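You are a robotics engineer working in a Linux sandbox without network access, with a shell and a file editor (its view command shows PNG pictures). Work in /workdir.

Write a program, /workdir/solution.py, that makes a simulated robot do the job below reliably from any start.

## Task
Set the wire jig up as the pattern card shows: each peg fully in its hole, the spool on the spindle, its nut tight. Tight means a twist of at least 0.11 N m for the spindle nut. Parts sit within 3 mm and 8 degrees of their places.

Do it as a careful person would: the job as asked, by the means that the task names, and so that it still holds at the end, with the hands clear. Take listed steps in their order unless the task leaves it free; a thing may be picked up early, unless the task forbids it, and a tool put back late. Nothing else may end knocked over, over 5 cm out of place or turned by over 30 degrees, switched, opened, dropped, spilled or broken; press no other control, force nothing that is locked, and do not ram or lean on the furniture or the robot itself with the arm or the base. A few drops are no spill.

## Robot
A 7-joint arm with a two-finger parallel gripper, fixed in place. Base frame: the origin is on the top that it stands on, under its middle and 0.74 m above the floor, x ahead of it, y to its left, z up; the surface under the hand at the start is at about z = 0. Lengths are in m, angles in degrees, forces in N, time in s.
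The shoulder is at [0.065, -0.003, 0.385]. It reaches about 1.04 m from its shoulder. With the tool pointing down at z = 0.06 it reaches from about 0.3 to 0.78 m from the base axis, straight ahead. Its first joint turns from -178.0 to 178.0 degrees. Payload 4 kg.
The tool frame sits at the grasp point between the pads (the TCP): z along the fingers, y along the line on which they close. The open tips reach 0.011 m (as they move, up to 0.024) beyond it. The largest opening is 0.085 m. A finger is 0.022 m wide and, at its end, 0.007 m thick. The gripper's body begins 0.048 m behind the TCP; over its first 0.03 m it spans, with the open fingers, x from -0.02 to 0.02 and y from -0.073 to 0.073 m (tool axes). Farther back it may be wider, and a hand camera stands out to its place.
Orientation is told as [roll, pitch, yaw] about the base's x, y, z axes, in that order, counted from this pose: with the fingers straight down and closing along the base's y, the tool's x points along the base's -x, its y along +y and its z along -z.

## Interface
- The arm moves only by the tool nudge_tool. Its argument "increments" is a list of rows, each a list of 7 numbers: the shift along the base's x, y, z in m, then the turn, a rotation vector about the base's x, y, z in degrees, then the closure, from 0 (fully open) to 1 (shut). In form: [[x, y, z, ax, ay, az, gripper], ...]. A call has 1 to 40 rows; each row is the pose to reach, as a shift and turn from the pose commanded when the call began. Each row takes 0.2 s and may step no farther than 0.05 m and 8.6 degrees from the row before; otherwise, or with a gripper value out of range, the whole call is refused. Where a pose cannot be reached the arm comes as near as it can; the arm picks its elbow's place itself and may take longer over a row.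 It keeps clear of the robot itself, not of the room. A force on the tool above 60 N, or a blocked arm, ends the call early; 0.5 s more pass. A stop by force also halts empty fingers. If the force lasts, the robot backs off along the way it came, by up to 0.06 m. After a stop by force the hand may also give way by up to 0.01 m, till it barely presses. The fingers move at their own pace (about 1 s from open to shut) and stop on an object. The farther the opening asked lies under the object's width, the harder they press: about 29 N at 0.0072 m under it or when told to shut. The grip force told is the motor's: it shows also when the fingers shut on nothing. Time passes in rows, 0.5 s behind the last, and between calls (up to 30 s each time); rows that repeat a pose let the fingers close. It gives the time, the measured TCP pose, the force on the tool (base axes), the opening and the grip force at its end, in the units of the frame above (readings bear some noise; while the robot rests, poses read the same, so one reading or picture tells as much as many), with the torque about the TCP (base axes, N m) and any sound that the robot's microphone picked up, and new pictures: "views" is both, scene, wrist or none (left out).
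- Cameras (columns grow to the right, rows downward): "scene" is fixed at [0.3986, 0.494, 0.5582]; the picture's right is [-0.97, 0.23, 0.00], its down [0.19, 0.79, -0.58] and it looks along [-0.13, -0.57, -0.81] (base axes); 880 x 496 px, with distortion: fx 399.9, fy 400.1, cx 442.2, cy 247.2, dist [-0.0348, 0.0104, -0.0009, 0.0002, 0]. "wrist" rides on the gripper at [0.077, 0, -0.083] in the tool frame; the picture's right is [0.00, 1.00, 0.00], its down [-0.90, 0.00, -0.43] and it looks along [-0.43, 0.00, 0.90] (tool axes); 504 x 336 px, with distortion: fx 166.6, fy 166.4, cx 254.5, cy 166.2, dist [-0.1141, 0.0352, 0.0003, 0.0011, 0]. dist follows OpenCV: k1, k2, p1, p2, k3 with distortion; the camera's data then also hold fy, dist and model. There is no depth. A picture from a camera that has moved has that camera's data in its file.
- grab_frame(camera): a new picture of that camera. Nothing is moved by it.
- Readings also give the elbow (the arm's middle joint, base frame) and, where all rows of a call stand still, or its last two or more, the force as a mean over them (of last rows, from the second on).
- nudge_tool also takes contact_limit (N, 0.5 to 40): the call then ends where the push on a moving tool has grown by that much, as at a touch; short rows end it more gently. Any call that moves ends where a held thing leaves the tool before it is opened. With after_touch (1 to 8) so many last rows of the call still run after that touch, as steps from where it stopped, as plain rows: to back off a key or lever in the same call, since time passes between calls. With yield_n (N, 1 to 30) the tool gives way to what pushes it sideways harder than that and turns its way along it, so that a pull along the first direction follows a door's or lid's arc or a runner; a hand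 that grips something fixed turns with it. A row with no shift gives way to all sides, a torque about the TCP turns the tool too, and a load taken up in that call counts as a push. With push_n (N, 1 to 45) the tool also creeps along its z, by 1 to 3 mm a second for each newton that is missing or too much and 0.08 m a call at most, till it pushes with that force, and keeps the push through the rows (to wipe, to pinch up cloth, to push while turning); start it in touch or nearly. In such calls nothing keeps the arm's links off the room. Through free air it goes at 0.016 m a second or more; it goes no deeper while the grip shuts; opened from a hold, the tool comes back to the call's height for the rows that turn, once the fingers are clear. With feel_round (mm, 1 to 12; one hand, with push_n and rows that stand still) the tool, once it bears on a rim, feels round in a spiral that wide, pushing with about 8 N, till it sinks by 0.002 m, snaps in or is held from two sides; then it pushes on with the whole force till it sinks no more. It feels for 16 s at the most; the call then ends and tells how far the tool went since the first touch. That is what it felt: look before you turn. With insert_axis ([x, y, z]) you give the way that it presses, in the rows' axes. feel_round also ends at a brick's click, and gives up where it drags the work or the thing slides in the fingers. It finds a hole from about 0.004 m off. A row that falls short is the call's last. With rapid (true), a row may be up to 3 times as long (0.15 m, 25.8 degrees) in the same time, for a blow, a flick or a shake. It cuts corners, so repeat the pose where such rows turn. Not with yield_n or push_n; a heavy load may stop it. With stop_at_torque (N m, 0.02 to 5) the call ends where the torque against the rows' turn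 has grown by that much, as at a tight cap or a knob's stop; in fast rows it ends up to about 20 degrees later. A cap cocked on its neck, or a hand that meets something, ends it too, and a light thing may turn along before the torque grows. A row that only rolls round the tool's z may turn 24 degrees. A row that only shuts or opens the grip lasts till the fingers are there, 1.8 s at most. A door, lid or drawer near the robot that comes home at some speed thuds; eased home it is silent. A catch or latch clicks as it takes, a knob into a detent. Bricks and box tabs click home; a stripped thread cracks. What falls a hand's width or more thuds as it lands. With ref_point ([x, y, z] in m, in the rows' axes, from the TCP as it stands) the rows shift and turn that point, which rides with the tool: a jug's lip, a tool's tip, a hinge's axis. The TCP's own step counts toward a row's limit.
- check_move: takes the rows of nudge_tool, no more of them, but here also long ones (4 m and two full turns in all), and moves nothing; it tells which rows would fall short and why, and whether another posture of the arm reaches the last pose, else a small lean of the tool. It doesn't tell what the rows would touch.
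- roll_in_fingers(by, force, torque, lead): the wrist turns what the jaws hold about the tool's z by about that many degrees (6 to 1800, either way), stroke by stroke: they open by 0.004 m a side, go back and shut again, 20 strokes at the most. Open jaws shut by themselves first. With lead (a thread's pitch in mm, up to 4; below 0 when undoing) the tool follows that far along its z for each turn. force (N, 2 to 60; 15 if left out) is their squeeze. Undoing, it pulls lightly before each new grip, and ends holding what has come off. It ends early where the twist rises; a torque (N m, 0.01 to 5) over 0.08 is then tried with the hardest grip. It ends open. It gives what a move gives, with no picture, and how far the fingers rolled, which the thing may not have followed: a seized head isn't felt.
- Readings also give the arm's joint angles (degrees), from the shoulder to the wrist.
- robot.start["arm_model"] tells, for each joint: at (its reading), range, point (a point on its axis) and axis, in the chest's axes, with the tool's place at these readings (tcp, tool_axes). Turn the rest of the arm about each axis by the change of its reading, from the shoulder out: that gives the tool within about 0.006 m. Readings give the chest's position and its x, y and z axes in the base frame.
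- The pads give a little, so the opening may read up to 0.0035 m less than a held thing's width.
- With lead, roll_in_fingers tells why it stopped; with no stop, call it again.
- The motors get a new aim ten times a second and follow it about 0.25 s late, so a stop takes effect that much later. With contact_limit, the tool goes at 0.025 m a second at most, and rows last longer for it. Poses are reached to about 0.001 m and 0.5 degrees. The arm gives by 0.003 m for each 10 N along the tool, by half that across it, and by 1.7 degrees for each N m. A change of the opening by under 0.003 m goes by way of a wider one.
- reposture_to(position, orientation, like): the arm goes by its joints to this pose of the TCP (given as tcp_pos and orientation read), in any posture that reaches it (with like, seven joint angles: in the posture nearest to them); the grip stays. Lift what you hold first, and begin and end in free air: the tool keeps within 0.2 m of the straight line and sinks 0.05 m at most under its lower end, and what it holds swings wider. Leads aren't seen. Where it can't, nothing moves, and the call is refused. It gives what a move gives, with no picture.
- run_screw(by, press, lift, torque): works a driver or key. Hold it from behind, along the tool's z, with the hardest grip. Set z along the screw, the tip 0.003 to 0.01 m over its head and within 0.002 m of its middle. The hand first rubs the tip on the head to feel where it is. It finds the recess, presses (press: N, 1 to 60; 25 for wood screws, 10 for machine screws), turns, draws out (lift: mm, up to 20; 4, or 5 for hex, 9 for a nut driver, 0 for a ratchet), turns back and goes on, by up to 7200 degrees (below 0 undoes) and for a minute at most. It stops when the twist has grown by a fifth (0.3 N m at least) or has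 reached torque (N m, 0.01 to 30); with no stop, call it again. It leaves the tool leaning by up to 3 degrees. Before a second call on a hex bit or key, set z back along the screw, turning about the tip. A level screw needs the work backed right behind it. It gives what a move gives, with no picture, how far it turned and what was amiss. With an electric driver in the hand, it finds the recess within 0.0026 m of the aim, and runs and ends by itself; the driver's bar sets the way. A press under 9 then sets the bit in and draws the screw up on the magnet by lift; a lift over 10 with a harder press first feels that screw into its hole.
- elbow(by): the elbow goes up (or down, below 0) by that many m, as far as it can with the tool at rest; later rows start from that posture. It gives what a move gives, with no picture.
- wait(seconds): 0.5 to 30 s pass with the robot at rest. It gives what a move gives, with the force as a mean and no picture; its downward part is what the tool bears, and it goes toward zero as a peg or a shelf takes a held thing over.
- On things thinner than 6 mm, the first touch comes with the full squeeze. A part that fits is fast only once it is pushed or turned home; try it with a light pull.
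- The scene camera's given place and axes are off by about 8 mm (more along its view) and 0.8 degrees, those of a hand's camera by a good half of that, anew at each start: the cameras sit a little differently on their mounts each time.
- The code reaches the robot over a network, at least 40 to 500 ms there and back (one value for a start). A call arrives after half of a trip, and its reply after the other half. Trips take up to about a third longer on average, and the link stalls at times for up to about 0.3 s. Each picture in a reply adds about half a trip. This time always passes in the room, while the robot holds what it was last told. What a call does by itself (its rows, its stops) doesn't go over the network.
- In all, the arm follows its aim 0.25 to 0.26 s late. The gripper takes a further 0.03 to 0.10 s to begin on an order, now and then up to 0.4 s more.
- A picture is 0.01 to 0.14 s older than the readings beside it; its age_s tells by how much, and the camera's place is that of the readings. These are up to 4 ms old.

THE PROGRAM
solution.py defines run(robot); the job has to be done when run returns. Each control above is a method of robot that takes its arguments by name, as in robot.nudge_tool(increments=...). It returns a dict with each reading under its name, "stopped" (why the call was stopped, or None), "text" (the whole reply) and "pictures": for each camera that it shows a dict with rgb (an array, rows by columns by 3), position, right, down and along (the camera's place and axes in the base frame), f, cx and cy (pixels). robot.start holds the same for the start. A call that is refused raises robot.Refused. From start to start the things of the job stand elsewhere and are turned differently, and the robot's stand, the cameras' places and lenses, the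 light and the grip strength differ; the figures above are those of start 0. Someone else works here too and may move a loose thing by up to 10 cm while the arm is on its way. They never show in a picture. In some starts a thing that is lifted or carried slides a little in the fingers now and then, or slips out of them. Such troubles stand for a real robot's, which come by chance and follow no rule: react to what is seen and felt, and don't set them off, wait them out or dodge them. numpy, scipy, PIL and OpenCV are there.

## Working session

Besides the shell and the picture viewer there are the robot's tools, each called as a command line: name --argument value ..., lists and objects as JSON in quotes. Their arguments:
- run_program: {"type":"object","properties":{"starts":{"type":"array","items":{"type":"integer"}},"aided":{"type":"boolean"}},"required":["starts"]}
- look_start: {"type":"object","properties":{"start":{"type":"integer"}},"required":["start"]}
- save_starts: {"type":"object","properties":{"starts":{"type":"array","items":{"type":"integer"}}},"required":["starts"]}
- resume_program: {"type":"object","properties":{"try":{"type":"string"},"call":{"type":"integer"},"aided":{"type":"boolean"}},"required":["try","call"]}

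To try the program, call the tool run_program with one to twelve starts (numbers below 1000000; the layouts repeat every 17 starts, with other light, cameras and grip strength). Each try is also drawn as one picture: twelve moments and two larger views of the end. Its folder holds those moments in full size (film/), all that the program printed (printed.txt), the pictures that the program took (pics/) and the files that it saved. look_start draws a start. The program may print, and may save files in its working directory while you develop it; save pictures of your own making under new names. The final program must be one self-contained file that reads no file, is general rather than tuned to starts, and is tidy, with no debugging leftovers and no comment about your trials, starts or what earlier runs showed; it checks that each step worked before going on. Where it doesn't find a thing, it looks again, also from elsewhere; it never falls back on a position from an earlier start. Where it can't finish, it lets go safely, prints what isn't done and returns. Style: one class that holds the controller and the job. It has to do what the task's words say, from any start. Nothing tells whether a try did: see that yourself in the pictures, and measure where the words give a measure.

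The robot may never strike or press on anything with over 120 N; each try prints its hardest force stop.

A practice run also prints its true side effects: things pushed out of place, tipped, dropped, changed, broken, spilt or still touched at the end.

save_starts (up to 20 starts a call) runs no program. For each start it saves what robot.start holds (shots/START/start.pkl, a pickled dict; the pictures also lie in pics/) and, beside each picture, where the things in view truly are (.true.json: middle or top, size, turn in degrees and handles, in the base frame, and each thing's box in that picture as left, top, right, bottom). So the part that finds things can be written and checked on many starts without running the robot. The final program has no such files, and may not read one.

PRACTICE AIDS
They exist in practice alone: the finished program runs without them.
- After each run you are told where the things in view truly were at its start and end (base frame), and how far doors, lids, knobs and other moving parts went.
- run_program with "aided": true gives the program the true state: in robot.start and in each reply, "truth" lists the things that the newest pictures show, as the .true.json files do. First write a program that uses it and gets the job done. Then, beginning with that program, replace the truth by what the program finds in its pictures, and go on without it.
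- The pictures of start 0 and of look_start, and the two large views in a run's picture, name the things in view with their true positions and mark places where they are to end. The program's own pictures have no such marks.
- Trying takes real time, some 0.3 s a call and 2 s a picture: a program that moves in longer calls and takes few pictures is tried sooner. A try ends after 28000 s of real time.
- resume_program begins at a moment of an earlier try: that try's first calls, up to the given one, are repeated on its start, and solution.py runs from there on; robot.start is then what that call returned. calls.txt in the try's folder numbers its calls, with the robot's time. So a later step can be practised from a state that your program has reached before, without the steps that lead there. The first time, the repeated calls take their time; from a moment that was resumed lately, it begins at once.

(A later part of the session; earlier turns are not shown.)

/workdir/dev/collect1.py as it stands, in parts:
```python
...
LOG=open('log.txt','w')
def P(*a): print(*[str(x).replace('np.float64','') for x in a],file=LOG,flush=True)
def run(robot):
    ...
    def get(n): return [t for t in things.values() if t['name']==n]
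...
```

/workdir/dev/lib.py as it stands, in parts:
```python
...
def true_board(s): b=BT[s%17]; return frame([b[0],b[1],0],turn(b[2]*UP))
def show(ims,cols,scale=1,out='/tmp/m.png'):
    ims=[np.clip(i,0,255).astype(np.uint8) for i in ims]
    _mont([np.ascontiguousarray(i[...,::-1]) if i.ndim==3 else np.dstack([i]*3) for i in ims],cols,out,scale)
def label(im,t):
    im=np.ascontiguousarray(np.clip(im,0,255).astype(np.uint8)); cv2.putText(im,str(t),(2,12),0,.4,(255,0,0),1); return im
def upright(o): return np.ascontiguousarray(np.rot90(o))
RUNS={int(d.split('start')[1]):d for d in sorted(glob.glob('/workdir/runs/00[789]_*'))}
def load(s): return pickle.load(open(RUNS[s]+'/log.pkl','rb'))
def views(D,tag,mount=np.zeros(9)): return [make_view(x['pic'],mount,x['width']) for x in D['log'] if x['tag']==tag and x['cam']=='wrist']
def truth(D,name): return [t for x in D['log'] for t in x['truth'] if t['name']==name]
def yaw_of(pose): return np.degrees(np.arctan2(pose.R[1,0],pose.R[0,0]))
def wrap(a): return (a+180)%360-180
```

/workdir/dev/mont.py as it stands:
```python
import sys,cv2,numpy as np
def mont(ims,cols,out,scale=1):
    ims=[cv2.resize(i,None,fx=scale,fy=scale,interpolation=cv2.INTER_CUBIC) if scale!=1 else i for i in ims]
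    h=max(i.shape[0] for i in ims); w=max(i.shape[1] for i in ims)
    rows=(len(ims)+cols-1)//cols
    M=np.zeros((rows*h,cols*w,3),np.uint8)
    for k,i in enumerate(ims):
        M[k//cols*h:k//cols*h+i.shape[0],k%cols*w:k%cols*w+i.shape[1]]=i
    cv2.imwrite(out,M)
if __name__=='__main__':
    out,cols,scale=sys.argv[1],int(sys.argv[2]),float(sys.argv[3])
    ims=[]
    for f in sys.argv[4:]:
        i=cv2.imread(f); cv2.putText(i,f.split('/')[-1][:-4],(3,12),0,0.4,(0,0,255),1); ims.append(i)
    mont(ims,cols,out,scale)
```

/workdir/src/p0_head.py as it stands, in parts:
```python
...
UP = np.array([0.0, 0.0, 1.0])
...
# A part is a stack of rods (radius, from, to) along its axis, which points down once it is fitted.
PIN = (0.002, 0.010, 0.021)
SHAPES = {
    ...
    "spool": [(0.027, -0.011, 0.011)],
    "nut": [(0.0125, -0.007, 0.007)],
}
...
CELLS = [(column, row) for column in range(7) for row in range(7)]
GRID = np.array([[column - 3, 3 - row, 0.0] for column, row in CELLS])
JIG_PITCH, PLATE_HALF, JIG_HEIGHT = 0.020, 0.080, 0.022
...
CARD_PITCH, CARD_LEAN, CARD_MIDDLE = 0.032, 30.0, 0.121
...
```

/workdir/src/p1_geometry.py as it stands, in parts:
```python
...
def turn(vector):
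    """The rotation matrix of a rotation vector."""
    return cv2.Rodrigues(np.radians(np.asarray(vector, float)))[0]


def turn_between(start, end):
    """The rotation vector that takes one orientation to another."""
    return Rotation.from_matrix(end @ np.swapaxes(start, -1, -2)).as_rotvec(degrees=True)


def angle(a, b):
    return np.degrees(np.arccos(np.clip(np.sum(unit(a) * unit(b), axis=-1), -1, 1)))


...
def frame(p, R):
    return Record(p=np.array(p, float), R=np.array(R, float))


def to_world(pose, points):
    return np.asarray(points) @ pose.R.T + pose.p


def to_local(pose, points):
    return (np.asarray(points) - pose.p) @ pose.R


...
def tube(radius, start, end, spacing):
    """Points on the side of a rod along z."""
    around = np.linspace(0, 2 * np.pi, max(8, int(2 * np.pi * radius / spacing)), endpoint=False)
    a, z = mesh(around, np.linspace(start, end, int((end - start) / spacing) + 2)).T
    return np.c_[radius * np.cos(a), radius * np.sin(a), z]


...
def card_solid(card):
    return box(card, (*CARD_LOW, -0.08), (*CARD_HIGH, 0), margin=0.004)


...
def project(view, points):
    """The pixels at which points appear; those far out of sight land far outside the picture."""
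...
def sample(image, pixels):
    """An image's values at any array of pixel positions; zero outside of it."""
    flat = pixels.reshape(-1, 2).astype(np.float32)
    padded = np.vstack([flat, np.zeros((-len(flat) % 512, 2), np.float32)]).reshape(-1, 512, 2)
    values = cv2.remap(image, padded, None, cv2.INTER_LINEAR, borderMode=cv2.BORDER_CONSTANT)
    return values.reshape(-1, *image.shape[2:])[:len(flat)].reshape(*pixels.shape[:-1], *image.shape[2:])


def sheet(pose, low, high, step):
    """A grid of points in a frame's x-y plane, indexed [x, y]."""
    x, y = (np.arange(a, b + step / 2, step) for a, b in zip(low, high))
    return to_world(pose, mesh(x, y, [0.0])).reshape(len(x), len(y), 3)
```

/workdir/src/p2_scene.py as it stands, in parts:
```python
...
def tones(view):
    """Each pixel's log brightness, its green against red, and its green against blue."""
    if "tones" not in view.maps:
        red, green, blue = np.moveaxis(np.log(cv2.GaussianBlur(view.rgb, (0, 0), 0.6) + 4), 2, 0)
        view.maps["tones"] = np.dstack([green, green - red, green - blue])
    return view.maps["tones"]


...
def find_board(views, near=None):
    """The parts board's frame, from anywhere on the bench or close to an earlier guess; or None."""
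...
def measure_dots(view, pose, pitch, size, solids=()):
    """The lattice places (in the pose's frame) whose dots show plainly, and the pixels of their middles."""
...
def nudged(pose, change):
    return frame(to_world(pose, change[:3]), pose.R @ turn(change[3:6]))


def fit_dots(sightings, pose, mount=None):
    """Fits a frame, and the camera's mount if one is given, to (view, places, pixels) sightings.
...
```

```bash
cd /workdir && cat > /tmp/t.py <<'E'
exec(open('/workdir/dev/lib.py').read())
C=pickle.load(open('dev/cal.pkl','rb'))
for s in (18,36,44,48,49,43,34):
    D=load(s); jig,m=C[s]['jig'],C[s]['mount']
    V=views(D,'cal',m)+views(D,'survey',m)+views(D,'high',m)
    ages=[x['pic'].get('age_s') for tag in('cal','survey','high') for x in D['log'] if x['tag']==tag]
    print(s)
    for v,a in zip(V,ages):
        S=(v,*measure_dots(v,jig,JIG_PITCH,.0045))
        if len(S[1])<30: continue
        r=project(v,to_world(jig,S[1]))-S[2]
        p,_,e=fit_dots([S],jig)
        print('  ',a,len(S[1]),'mean px',r.mean(0).round(2),'free',np.round(e,2),(1000*to_local(jig,p.p)).round(2),turn_between(jig.R,p.R).round(2),round(np.linalg.norm(v.p-jig.p),2))
E
python /tmp/t.py
```

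```text
18
   0.023 48 mean px [-0.09  0.1 ] free [0.13] [ 0.14  0.01 -0.09] [-0.2   0.03 -0.01] 0.16
   0.041 49 mean px [ 0.02 -0.07] free [0.1] [ 0.   -0.08 -0.08] [0.11 0.16 0.05] 0.16
   0.046 47 mean px [-0.09  0.09] free [0.1] [ 0.07  0.04 -0.09] [ 0.03 -0.04  0.  ] 0.15
   0.024 46 mean px [ 0.18 -0.1 ] free [0.1] [-0.13  0.07  0.21] [-0.   -0.09  0.03] 0.16
   0.046 49 mean px [ 0.72 -0.17] free [0.09] [0.47 1.41 0.76] [-0.08  0.06  0.01] 0.32
   0.026 49 mean px [ 0.27 -0.02] free [0.1] [0.05 0.41 0.13] [-0.23  0.14 -0.03] 0.24
   0.019 49 mean px [0.14 0.08] free [0.11] [-0.28  0.23  0.2 ] [-0.45 -0.13  0.04] 0.38
   0.043 49 mean px [0.43 0.27] free [0.12] [0.73 1.01 0.54] [-0.26  0.27  0.06] 0.39
36
   0.054 48 mean px [-0.11  0.4 ] free [0.14] [ 0.35  0.18 -0.32] [-0.22 -0.11 -0.01] 0.16
   0.041 49 mean px [-0.   -0.19] free [0.1] [-0.11 -0.12 -0.08] [-0.    0.24  0.02] 0.16
   0.038 47 mean px [ 0.06 -0.09] free [0.08] [-0.16 -0.02 -0.04] [-0.03 -0.03  0.03] 0.16
   0.025 48 mean px [0.04 0.01] free [0.1] [0.02 0.1  0.15] [ 0.01 -0.04  0.01] 0.16
   0.044 48 mean px [ 0.18 -0.25] free [0.09] [0.38 0.27 0.94] [-0.03  0.03  0.03] 0.34
   0.023 49 mean px [0.02 0.02] free [0.09] [ 0.11 -0.02  0.19] [0.04 0.21 0.02] 0.24
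   0.042 32 mean px [-0.45  0.23] free [0.08] [ 0.13 -0.63  0.02] [0.31 0.22 0.  ] 0.22
   0.055 49 mean px [0.41 0.55] free [0.09] [-0.33  1.4   1.39] [-0.18  0.23  0.05] 0.4
   0.034 49 mean px [0.16 0.01] free [0.1] [0.43 0.29 1.04] [-0.01  0.57 -0.07] 0.41
44
   0.03 48 mean px [0.08 0.09] free [0.12] [-0.03 -0.15  0.03] [-0.18 -0.07  0.02] 0.17
   0.041 49 mean px [-0.06 -0.39] free [0.09] [0.18 0.17 0.38] [ 0.06 -0.18 -0.  ] 0.17
   0.037 49 mean px [0.2  0.04] free [0.08] [ 0.1  -0.03 -0.25] [0.08 0.2  0.01] 0.17
   0.045 49 mean px [-0.22  0.17] free [0.08] [-0.22 -0.18 -0.26] [-0.31  0.    0.06] 0.17
   0.02 49 mean px [ 1.09 -0.47] free [0.09] [ 0.5  -1.95  0.62] [-0.26 -0.    0.02] 0.3
   0.025 49 mean px [ 0.18 -0.39] free [0.07] [ 0.51 -0.27  0.01] [-0.28 -0.06  0.02] 0.24
   0.025 47 mean px [0.04 0.01] free [0.12] [ 0.14 -0.05  0.12] [ 0.21 -0.64  0.09] 0.39
   0.031 49 mean px [-0.05 -0.39] free [0.1] [0.79 0.06 0.68] [-0.34 -0.4   0.04] 0.39
48
   0.117 49 mean px [0.26 0.04] free [0.1] [ 0.03 -0.28  0.1 ] [-0.18  0.15  0.05] 0.16
   0.12 48 mean px [-0.22 -0.01] free [0.1] [-0.02  0.35  0.29] [-0.09  0.1  -0.02] 0.16
   0.112 49 mean px [0.28 0.02] free [0.09] [ 0.03 -0.24 -0.17] [-0.04  0.04 -0.  ] 0.16
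   0.087 48 mean px [-0.35 -0.07] free [0.09] [ 0.01  0.53 -0.28] [-0.1   0.18  0.01] 0.16
   0.112 31 mean px [-0.16 -0.11] free [0.08] [ 0.08  0.51 -0.34] [-0.29  0.09  0.05] 0.32
   0.105 49 mean px [-0.05 -0.53] free [0.11] [ 0.43  0.59 -0.05] [-0.04  0.25  0.13] 0.24
   0.092 49 mean px [ 0.26 -0.21] free [0.11] [-0.05  0.69  0.35] [-0.14 -0.23  0.13] 0.38
   0.101 49 mean px [0.07 0.34] free [0.1] [0.12 0.73 0.3 ] [ 0.34  0.24 -0.04] 0.39
49
   0.107 48 mean px [ 0.16 -0.13] free [0.12] [-0.04  0.19 -0.1 ] [-0.03 -0.04  0.02] 0.15
   0.116 48 mean px [-0.05  0.13] free [0.1] [ 0.15 -0.06 -0.14] [ 0.24 -0.25 -0.04] 0.16
   0.119 47 mean px [ 0.19 -0.07] free [0.09] [-0.16  0.1  -0.01] [-0.07  0.03 -0.02] 0.15
   0.115 49 mean px [-0.36  0.11] free [0.11] [ 0.19 -0.34  0.13] [0.06 0.15 0.  ] 0.15
   0.109 42 mean px [-1.11 -0.69] free [0.1] [-2.27  0.09  1.34] [0.01 0.02 0.13] 0.33
   0.114 49 mean px [-0.29 -0.59] free [0.12] [-0.61  0.56  0.73] [-0.1   0.27  0.09] 0.25
   0.104 49 mean px [0.26 0.15] free [0.1] [0.18 0.22 1.99] [-0.05  0.31  0.03] 0.38
   0.121 49 mean px [-0.34 -0.46] free [0.11] [-1.15  0.41  2.05] [0.11 0.16 0.  ] 0.4
43
   0.018 45 mean px [ 0.15 -0.19] free [0.17] [ 0.21  0.09 -0.22] [ 0.1   0.11 -0.02] 0.15
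   0.025 45 mean px [-0.07 -0.06] free [0.11] [-0.06  0.11  0.13] [-0.16 -0.03 -0.01] 0.15
   0.025 46 mean px [0.05 0.02] free [0.1] [-0.06 -0.13  0.14] [-0.01 -0.06 -0.02] 0.15
   0.044 46 mean px [-0.13  0.22] free [0.11] [-0.23 -0.04 -0.2 ] [-0.1   0.19  0.01] 0.15
   0.02 30 mean px [-0.58 -0.07] free [0.09] [-1.02  0.27 -0.39] [ 0.01  0.11 -0.01] 0.33
   0.016 49 mean px [-0.18 -0.37] free [0.09] [-0.33  0.42  0.11] [0.07 0.11 0.08] 0.24
   0.048 49 mean px [0.09 0.  ] free [0.1] [-0.26  0.04  0.91] [0.36 0.12 0.01] 0.38
   0.045 49 mean px [0.05 0.4 ] free [0.13] [-0.57  0.68  0.59] [0.25 0.15 0.03] 0.39
34
   0.047 48 mean px [0.01 0.06] free [0.15] [-0.05 -0.08  0.11] [-0.16 -0.04 -0.02] 0.16
   0.034 49 mean px [0.05 0.04] free [0.09] [-0.   -0.02 -0.11] [-0.01 -0.02 -0.  ] 0.16
   0.026 49 mean px [-0.04 -0.  ] free [0.09] [-0.05 -0.03  0.08] [ 0.   -0.04  0.02] 0.16
   0.035 47 mean px [-0.02 -0.06] free [0.12] [ 0.11  0.13 -0.14] [ 0.03  0.11 -0.03] 0.16
   0.041 49 mean px [-0.05 -0.3 ] free [0.08] [0.62 0.09 0.05] [-0.12  0.26  0.01] 0.29
   0.05 49 mean px [ 0.05 -0.33] free [0.1] [ 0.43 -0.06 -0.04] [ 0.05  0.13 -0.02] 0.22
   0.021 49 mean px [-0.21  0.18] free [0.12] [-0.47 -0.51  0.77] [-0.43 -0.04 -0.05] 0.39
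   0.022 49 mean px [-0.12 -0.04] free [0.11] [-0.01  0.27  0.65] [-0.33  0.32  0.02] 0.39
```

```bash
cd /workdir && cat >> dev/lib.py <<'E'
CAL=pickle.load(open('/workdir/dev/cal.pkl','rb')) if os.path.exists('/workdir/dev/cal.pkl') else {}
E
cat > /tmp/t.py <<'E'
exec(open('/workdir/dev/lib.py').read())
ims=[]
for s in (18,36,42,41,43,50):
    D=load(s); m=CAL[s]['mount']; k=truth(D,'jig pattern card')[0]
    K=turn(k['yaw']*UP); Rk=K@turn([90-CARD_LEAN,0,0])
    foot=np.array(k['centre'])*[1,1,0]-K[:,1]*.0965
    card=frame(foot+Rk@[-.066,.138,0],Rk)
    V=views(D,'high',m)[1:]+views(D,'card',m)
    S=[]
    for it in range(3):
        S=[(v,*measure_dots(v,card,CARD_PITCH,.006)) for v in V]; S=[x for x in S if len(x[1])>5]
        if not S: break
        x=least_squares(lambda x:np.vstack([project(v,to_world(nudged(card,x),p*(1+x[6])))-u for v,p,u in S]).ravel(),np.zeros(7),x_scale=[.001]*3+[.3]*3+[.01],loss='soft_l1',f_scale=.3)
        card=nudged(card,x.x); CARD_PITCH*=1+x.x[6]
    print(s,[len(x[1]) for x in S],round(CARD_PITCH,5),to_local(frame(np.array(k['centre'])*[1,1,0],K),card.p).round(4),round(angle(card.R[:,1],UP),1),np.abs(x.fun).mean().round(2),k['size'],to_local(true_board(s),card.p))
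    for v in V: ims.append(upright(sample(v.rgb,project(v,sheet(card,(-.17,-.16),(.3,.19),.001)))))
show(ims,4)
E
python /tmp/t.py
```

```text
18 [34, 30] 0.03227 [-0.065 -0.032  0.114] 30.0 0.1 [0.42, 0.193, 0.265] [-0.06   0.222  0.114]
36 [28, 33] 0.03185 [-0.065 -0.031  0.117] 29.9 0.37 [0.42, 0.193, 0.265] [-0.113  0.237  0.117]
42 [39, 33] 0.03167 [-0.065 -0.033  0.118] 29.9 0.08 [0.42, 0.193, 0.265] [-0.041  0.201  0.118]
41 [37] 0.03167 [-0.064 -0.035  0.121] 29.8 0.11 [0.42, 0.193, 0.265] [-0.069  0.218  0.121]
43 [39, 40] 0.03178 [-0.065 -0.033  0.119] 30.1 0.13 [0.42, 0.193, 0.265] [-0.039  0.239  0.119]
50 [39] 0.0331 [-0.069 -0.024  0.107] 29.9 0.11 [0.42, 0.193, 0.265] [-0.096  0.214  0.107]
```

View /tmp/m.png

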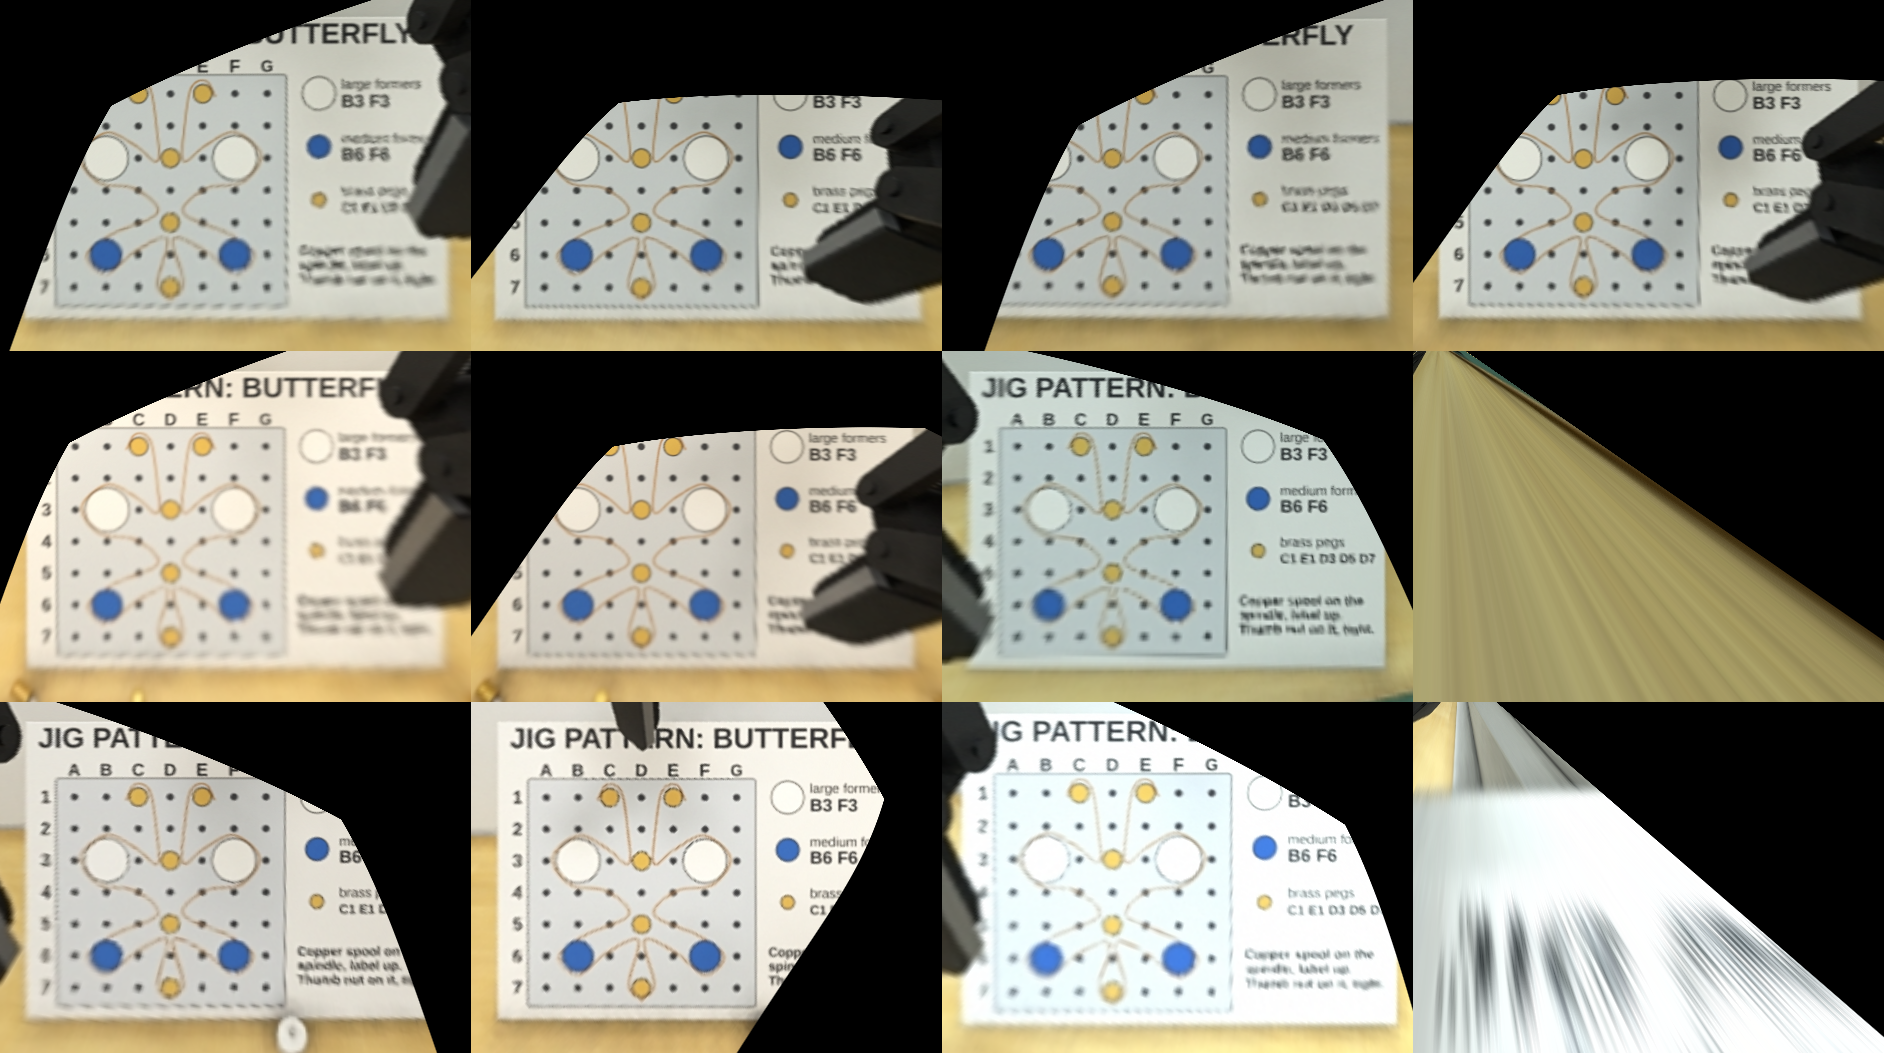

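```bash
cd /workdir && cat >> dev/lib.py <<'E'
def part_sets(s,D=None):
    D=D or load(s); m=CAL[s]['mount']; tags=[]
    for x in D['log']:
        if isinstance(x['tag'],tuple) and x['tag'] not in tags: tags.append(x['tag'])
    for tag in tags:
        ts=[t for x in D['log'] if x['tag']==tag for t in x['truth'] if np.linalg.norm(np.array(t['centre'])-tag[1])<.002]
        yield tag,(ts[0] if len(ts)>=3 else None),views(D,tag,m)
def crop(v,p,half=.03,n=150,img=None):
    c=project(v,p); r=half/np.linalg.norm(v.p-p)*166/max(to_local(v,p)[2]/np.linalg.norm(v.p-p),.3)**1.3
    M=np.array([[n/2/r,0,n/2-c[0]*n/2/r],[0,n/2/r,n/2-c[1]*n/2/r]])
    return cv2.warpAffine(v.rgb if img is None else img,M,(n,n),flags=cv2.INTER_CUBIC),M
E
cat > /tmp/t.py <<'E'
exec(open('/workdir/dev/lib.py').read())
ims=[]
for s in RUNS:
    for tag,t,V in part_sets(s):
        if t and t['tilt']>1 and len(V)==3:
            print(s,tag[0],t['centre'],t['tilt'],t['yaw'],t['foot_top_z'],t['size'])
            ims+=[label(crop(v,np.array(tag[1]))[0],f"{s} {t['tilt']}") for v in V]
show(ims,12)
E
python /tmp/t.py
```

```text
20 large former [0.679, -0.054, 0.016] 180 -79.0 [0.0, 0.031] [0.028, 0.028, 0.031]
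34 brass peg [0.675, 0.319, 0.03] 10 -6.0 [0.013, 0.046] [0.012, 0.012, 0.031]
34 large former [0.691, 0.192, 0.016] 180 -115.0 [0.0, 0.031] [0.028, 0.028, 0.031]
36 brass peg [0.55, 0.041, 0.006] 90 54.0 [-0.002, 0.014] [0.012, 0.012, 0.031]
36 large former [0.597, 0.303, 0.026] 34 93.0 [0.002, 0.049] [0.028, 0.028, 0.031]
36 medium former [0.697, 0.274, 0.013] 103 75.0 [-0.002, 0.028] [0.02, 0.02, 0.031]
37 large former [0.679, -0.054, 0.016] 180 -79.0 [0.0, 0.031] [0.028, 0.028, 0.031]
39 brass peg [0.627, 0.212, 0.03] 5 -179.0 [0.014, 0.046] [0.012, 0.012, 0.031]
39 brass peg [0.788, 0.293, 0.006] 90 45.0 [-0.001, 0.013] [0.012, 0.012, 0.031]
39 large former [0.706, 0.341, 0.025] 40 72.0 [0.0, 0.049] [0.028, 0.028, 0.031]
41 medium former [0.488, 0.198, 0.03] 5 65.0 [0.014, 0.047] [0.02, 0.02, 0.031]
41 brass peg [0.37, 0.116, 0.006] 90 15.0 [-0.001, 0.013] [0.012, 0.012, 0.031]
42 nut [0.195, -0.253, 0.012] 90 -4.0 [-0.003, 0.027] [0.025, 0.025, 0.014]
42 brass peg [0.57, -0.15, 0.03] 4 -52.0 [0.014, 0.046] [0.012, 0.012, 0.031]
42 brass peg [0.69, -0.161, 0.021] 61 148.0 [0.006, 0.036] [0.012, 0.012, 0.031]
42 large former [0.783, -0.206, 0.016] 180 -58.0 [0.0, 0.031] [0.028, 0.028, 0.031]
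42 brass peg [0.618, -0.25, 0.006] 90 63.0 [-0.002, 0.014] [0.012, 0.012, 0.031]
43 large former [0.359, 0.056, 0.016] 180 140.0 [0.0, 0.031] [0.028, 0.028, 0.031]
44 large former [0.424, 0.449, 0.016] 180 -91.0 [0.0, 0.031] [0.028, 0.028, 0.031]
45 brass peg [0.658, 0.202, 0.03] 4 136.0 [0.014, 0.046] [0.012, 0.012, 0.031]
45 brass peg [0.631, 0.139, 0.021] 60 -178.0 [0.008, 0.035] [0.012, 0.012, 0.031]
45 brass peg [0.782, 0.044, 0.006] 90 5.0 [-0.001, 0.013] [0.012, 0.012, 0.031]
45 medium former [0.839, 0.198, 0.01] 90 89.0 [-0.002, 0.022] [0.02, 0.02, 0.031]
45 medium former [0.772, -0.01, 0.01] 90 40.0 [-0.002, 0.022] [0.02, 0.02, 0.031]
46 brass peg [0.483, 0.117, 0.006] 90 -160.0 [-0.001, 0.013] [0.012, 0.012, 0.031]
47 large former [0.534, 0.436, 0.03] 8 166.0 [0.012, 0.048] [0.028, 0.028, 0.031]
47 medium former [0.547, 0.388, 0.023] 49 85.0 [0.003, 0.044] [0.02, 0.02, 0.031]
47 large former [0.617, 0.329, 0.03] 10 -109.0 [0.011, 0.048] [0.028, 0.028, 0.031]
47 brass peg [0.534, 0.513, 0.006] 90 44.0 [-0.002, 0.014] [0.012, 0.012, 0.031]
47 spool [0.301, -0.034, 0.02] 19 140.0 [-0.003, 0.042] [0.054, 0.054, 0.022]
48 large former [0.639, 0.393, 0.016] 180 -33.0 [0.0, 0.031] [0.028, 0.028, 0.031]
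48 brass peg [0.759, 0.198, 0.006] 90 82.0 [-0.001, 0.013] [0.012, 0.012, 0.031]
49 brass peg [0.582, 0.195, 0.03] 4 -53.0 [0.014, 0.046] [0.012, 0.012, 0.031]
49 medium former [0.679, 0.125, 0.016] 180 165.0 [0.0, 0.031] [0.02, 0.02, 0.031]
50 large former [0.438, 0.101, 0.014] 90 -180.0 [-0.003, 0.03] [0.028, 0.028, 0.031]
50 brass peg [0.295, 0.239, 0.006] 90 -88.0 [-0.001, 0.013] [0.012, 0.012, 0.031]
50 spool [0.874, 0.343, 0.02] 20 97.0 [-0.001, 0.041] [0.054, 0.054, 0.022]
```

View /tmp/m.png

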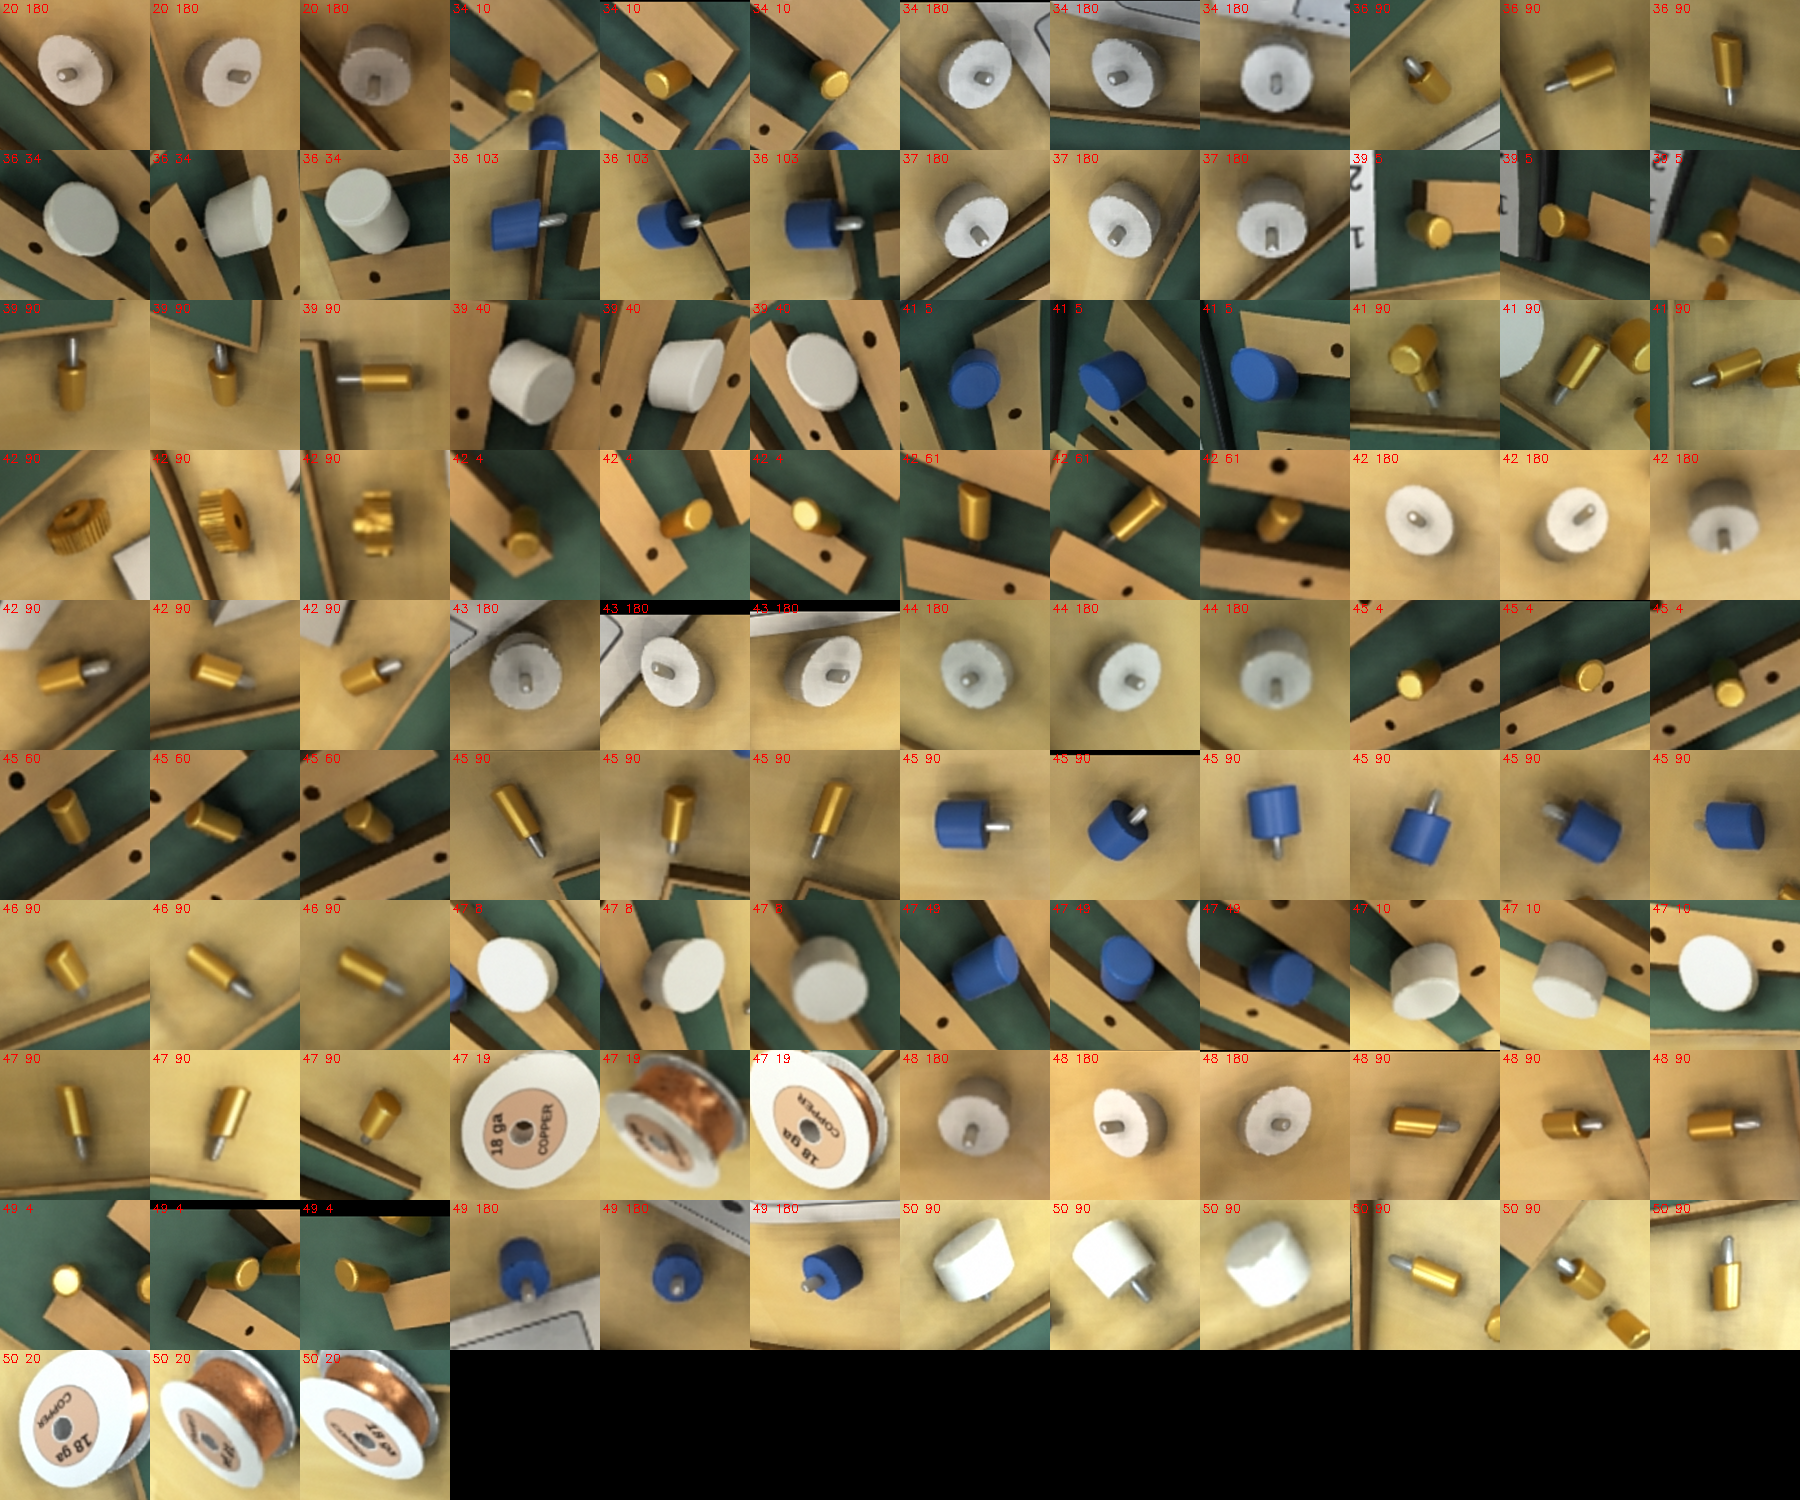

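```bash
cd /workdir && cat > /tmp/t.py <<'E'
exec(open('/workdir/dev/lib.py').read())
ims=[];im2=[]
for s in RUNS:
    for tag,t,V in part_sets(s):
        if t and tag[0]=='nut' and s in (18,36,41,42,44,45,49,50):
            ims+=[label(crop(v,np.array(tag[1]),.02,200)[0],f"{s} {t['tilt']}") for v in V]
        if t and tag[0]=='brass peg' and t['tilt']<2 and t['centre'][2]<.02 and s%2==0 and len(im2)<39:
            im2+=[label(crop(v,np.array(tag[1]),.025,200)[0],f"{s}") for v in V]
show(ims+im2,9)
E
python /tmp/t.py
```

```text
(no output)
```

View /tmp/m.png

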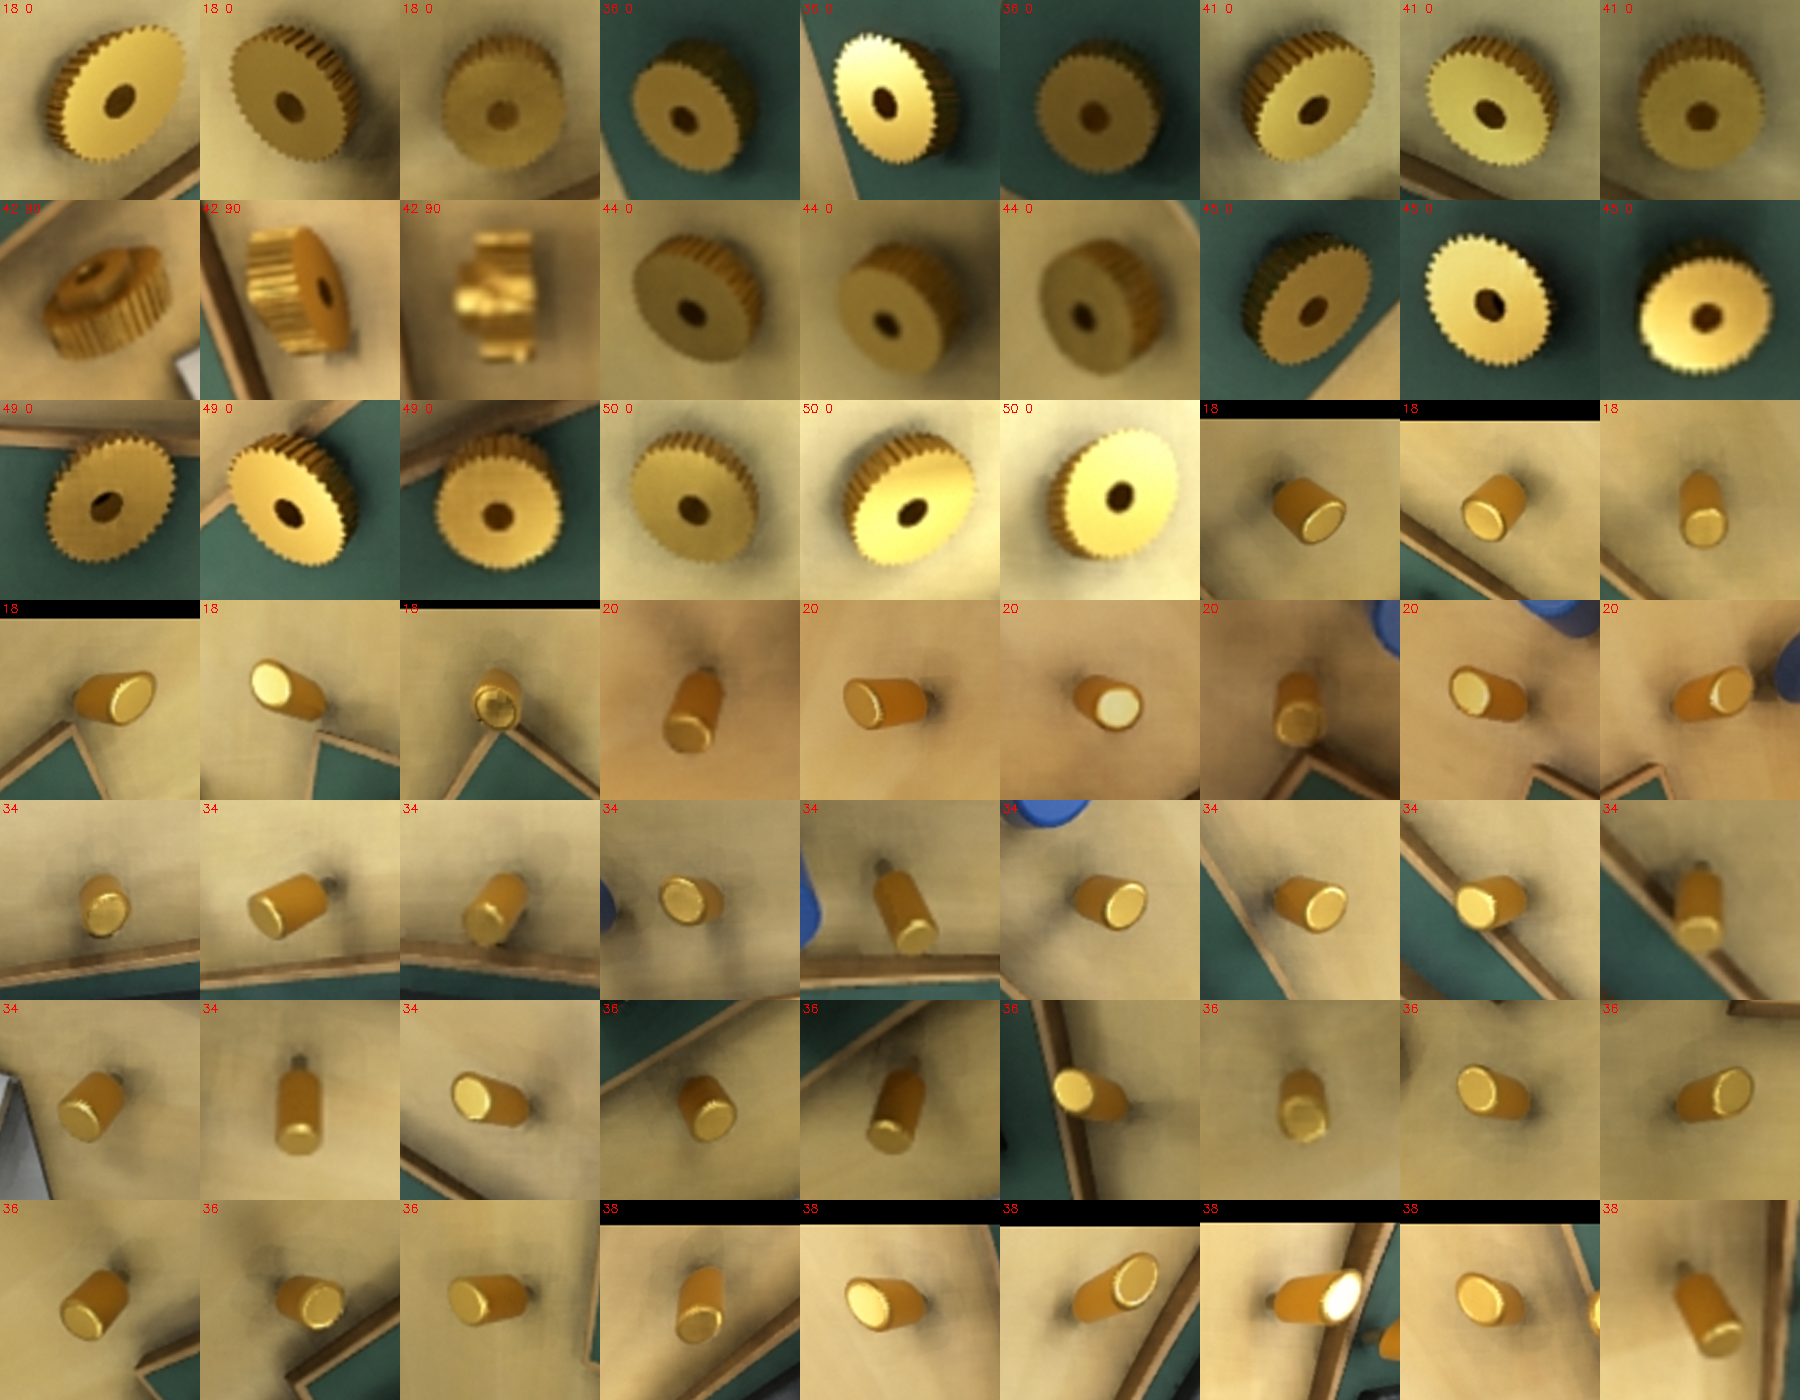

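```bash
cd /workdir && sed -i 's/^CARD_PITCH, CARD_LEAN, CARD_MIDDLE = .*/CARD_PITCH, CARD_LEAN, CARD_MIDDLE = 0.0318, 30.0, 0.1185/; s/^PIN = (0.002,/PIN = (0.0023,/; s/"nut": \[(0.0125, -0.007, 0.007)\]/"nut": [(0.0125, -0.005, 0.005), (0.007, 0.005, 0.009)]/' src/p0_head.py && sed -i 's/(\*CARD_LOW, -0.08)/(*CARD_LOW, -0.2)/' src/p1_geometry.py && cat >> src/p2_scene.py <<'E'
def card_frame(board, x, y, yaw):
    return frame(to_world(board, [x, y, CARD_MIDDLE]), board.R @ turn(yaw * UP) @ turn([90 - CARD_LEAN, 0, 0]))


def find_card(view, board):
    """The frame of the card, which leans behind the board, from the dots of its drawing; or None."""
    level = tones(view)[..., 0]
    ring = [np.roll(level, (round(4 * np.sin(a)), round(4 * np.cos(a))), (0, 1)) for a in np.arange(12) * np.pi / 6]
    spots = cv2.GaussianBlur(np.clip(np.min(ring, axis=0) - level, 0, 0.3) * view.free, (0, 0), 1.2)
    shifts, best = np.arange(-0.22, 0.12, 0.003), (-1, None)
    for y, yaw in product(np.arange(0.14, 0.33, 0.003), np.arange(-24, 25, 1.5)):
        poses = card_frame(board, 0, y, yaw)
        points = to_world(poses, GRID * CARD_PITCH) + shifts[:, None, None] * board.R[:, 0]
        score = np.sqrt(sample(spots, project(view, points))).sum(axis=1)
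        best = max(best, (score.max(), (shifts[score.argmax()], y, yaw)))
    pose = card_frame(board, *best[1])
    for _ in range(2):
        sighting = (view, *measure_dots(view, pose, CARD_PITCH, 0.0065))
        if len(sighting[1]) < 18:
            return None
        pose, _, errors = fit_dots([sighting], pose)
    return pose if errors[0] < 0.5 and abs(angle(pose.R[:, 1], UP) - CARD_LEAN) < 6 else None


def read_card(views, card):
    """The kind of peg that the drawing's discs ask for in each cell, or None if it isn't all legible."""
    middle = tube(0.001, 0, 0, 0.001)
    ring = tube(0.009, 0, 0, 0.003)
    between = np.array([[x, y, 0] for x, y in product((-0.5, 0.5), repeat=2)]) * CARD_PITCH
    panel = to_world(card, (GRID[:, None] * CARD_PITCH + between).reshape(-1, 3))
    pattern = {}
    for cell, place in zip(CELLS, GRID * CARD_PITCH):
        showing = [view for view in views if sample(view.free, project(view, to_world(card, place + ring))).min() > 0.99]
        if not showing:
            return None
        view = showing[-1]
        paper = np.median(sample(tones(view), project(view, panel))[sample(view.free, project(view, panel)) > 0.99], axis=0)
        inner, outer = (np.median(sample(tones(view), project(view, to_world(card, place + points))), axis=0) - paper
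                        for points in (middle, ring))
        if inner[2] < -0.3:
            pattern[cell] = "medium former"
        elif inner[2] > 0.3 and outer[2] > 0.12:
            pattern[cell] = "brass peg"
        elif inner[0] > outer[0] - 0.07:
            pattern[cell] = "large former"
    large = np.array([cell for cell, kind in pattern.items() if kind == "large former"]).reshape(-1, 2)
    crowded = any(np.abs(large - cell).sum(axis=1).tolist().count(1) for cell in pattern)
    return pattern if pattern and not crowded else None


E
cat > /tmp/t.py <<'E'
exec(open('/workdir/dev/lib.py').read())
for s in RUNS:
    D=load(s); m=CAL[s]['mount']; k=truth(D,'jig pattern card')[0]; tb=true_board(s)
    t0=time.time(); b=find_board(views(D,'high',m)+views(D,'survey',m),tb); t1=time.time()
    K=turn(k['yaw']*UP); V=views(D,'high',m)+views(D,'card',m); res=[]; card=None
    for v in V[1:]:
        c=find_card(v,b); res.append(c and (to_local(frame(np.array(k['centre'])*[1,1,0],K),c.p).round(3).tolist(),round(wrap(yaw_of(c)-k['yaw']),1)))
        card=c or card
    t2=time.time()
    pat=card and read_card([v for v in V+views(D,'survey',m) if to_local(card,v.p)[2]>.12],card)
    print(s,to_local(tb,b.p),round(wrap(yaw_of(b)-yaw_of(tb)),1),str(res).replace('np.float64',''),pat and ' '.join(k[0]+'ABCDEFG'[c]+str(r+1) for (c,r),k in pat.items()),round(t1-t0,1),round(t2-t1,1))
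    CAL[s].update(board=b,card=card)
pickle.dump(CAL,open('/workdir/dev/cal.pkl','wb'))
E
python /tmp/t.py
```

```text
18 [-0.002  0.     0.   ] 0.0 [([-0.064, -0.034, 0.118], (0.1)), ([-0.065, -0.034, 0.117], (-0.0))] None 1.2 6.0
20 [-0.002  0.     0.   ] 0.0 [([-0.065, -0.034, 0.118], (0.3)), ([-0.033, -0.033, 0.117], (0.3))] None 1.2 6.1
34 [0. 0. 0.] 0.0 [([-0.065, -0.032, 0.119], (-0.1)), ([-0.065, -0.033, 0.117], (-0.2))] None 0.9 5.5
36 [0. 0. 0.] 0.0 [([-0.033, -0.032, 0.118], (-0.1)), ([-0.065, -0.032, 0.117], (-0.4))] None 1.0 5.6
37 [0. 0. 0.] 0.0 [([-0.065, -0.034, 0.119], (0.4)), ([-0.065, -0.034, 0.118], (0.3))] None 1.0 4.7
38 [0. 0. 0.] 0.0 [([-0.067, -0.033, 0.118], (0.1)), ([-0.066, -0.033, 0.118], (0.2))] None 0.9 5.1
39 [0. 0. 0.] 0.0 [([-0.066, -0.035, 0.118], (0.6)), ([-0.065, -0.034, 0.117], (0.6))] None 1.0 5.6
40 [0.    0.002 0.   ] 0.3 [([-0.065, -0.032, 0.119], (0.4)), ([-0.064, -0.033, 0.118], (0.2))] None 1.1 6.1
41 [0. 0. 0.] 0.3 [([-0.065, -0.034, 0.119], (0.4)), None] None 0.8 5.0
42 [-0.002  0.     0.   ] 0.0 [([-0.065, -0.033, 0.117], (-0.3)), ([-0.065, -0.033, 0.117], (-0.3))] None 1.0 5.7
43 [0. 0. 0.] 0.0 [([-0.065, -0.033, 0.119], (0.1)), ([-0.065, -0.033, 0.118], (-0.1))] lB3 mB6 bC1 bD3 bD5 bD7 bE1 lF3 mF6 0.8 4.3
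44 [0.    0.002 0.   ] 0.0 [([-0.063, -0.033, 0.12], (-0.3)), ([-0.064, -0.033, 0.118], (-0.3))] None 0.9 4.9
45 [0. 0. 0.] 0.0 [([-0.066, -0.034, 0.118], (1.1)), ([-0.066, -0.033, 0.118], (0.8))] None 1.0 5.3
46 [0. 0. 0.] 0.0 [([-0.065, -0.033, 0.119], (-0.1)), ([-0.066, -0.033, 0.118], (-0.1))] lB3 mB6 bC1 bD3 bD5 bD7 bE1 lF3 mF6 0.9 5.1
47 [0. 0. 0.] 0.0 [([-0.032, -0.034, 0.118], (0.3)), ([-0.064, -0.033, 0.116], (0.1))] None 1.0 4.2
48 [0. 0. 0.] 0.0 [([-0.064, -0.034, 0.117], (0.3)), ([-0.064, -0.033, 0.117], (0.3))] lB3 mB6 bC1 bD3 bD5 bD7 bE1 lF3 mF6 0.9 3.9
49 [0.    0.002 0.   ] 0.3 [([-0.066, -0.033, 0.118], (1.0)), ([-0.065, -0.033, 0.118], (0.7))] lB3 mB6 bC1 bD3 bD5 bD7 bE1 lF3 mF6 0.8 3.8
50 [0. 0. 0.] 0.0 [([-0.064, -0.033, 0.119], (-0.8)), None] None 0.8 4.7
```

```bash
cd /workdir && cat > /tmp/t.py <<'E'
exec(open('/workdir/dev/lib.py').read())
ims=[]
for s,i in ((41,1),(42,0),(49,1),(50,0),(20,1),(47,0)):
    D=load(s); v=views(D,'survey',CAL[s]['mount'])[i]; T=tones(v)
    wood=np.median(T[(T[...,2]>.25)&(v.free>0)],axis=0); print(s,wood)
    c=lambda x:x[:230,90:420]
    ims+=[label(c(v.rgb),s),c(128+200*(T[...,2]-wood[2])),c(128+400*(T[...,1]-wood[1]))]
show(ims,3,1.6)
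E
python /tmp/t.py
```

```text
41 [ 5.137 -0.058  0.404]
42 [ 5.355 -0.157  0.456]
49 [ 5.282 -0.14   0.427]
50 [ 5.387 -0.083  0.38 ]
20 [ 5.091 -0.179  0.463]
47 [ 5.39  -0.098  0.422]
```

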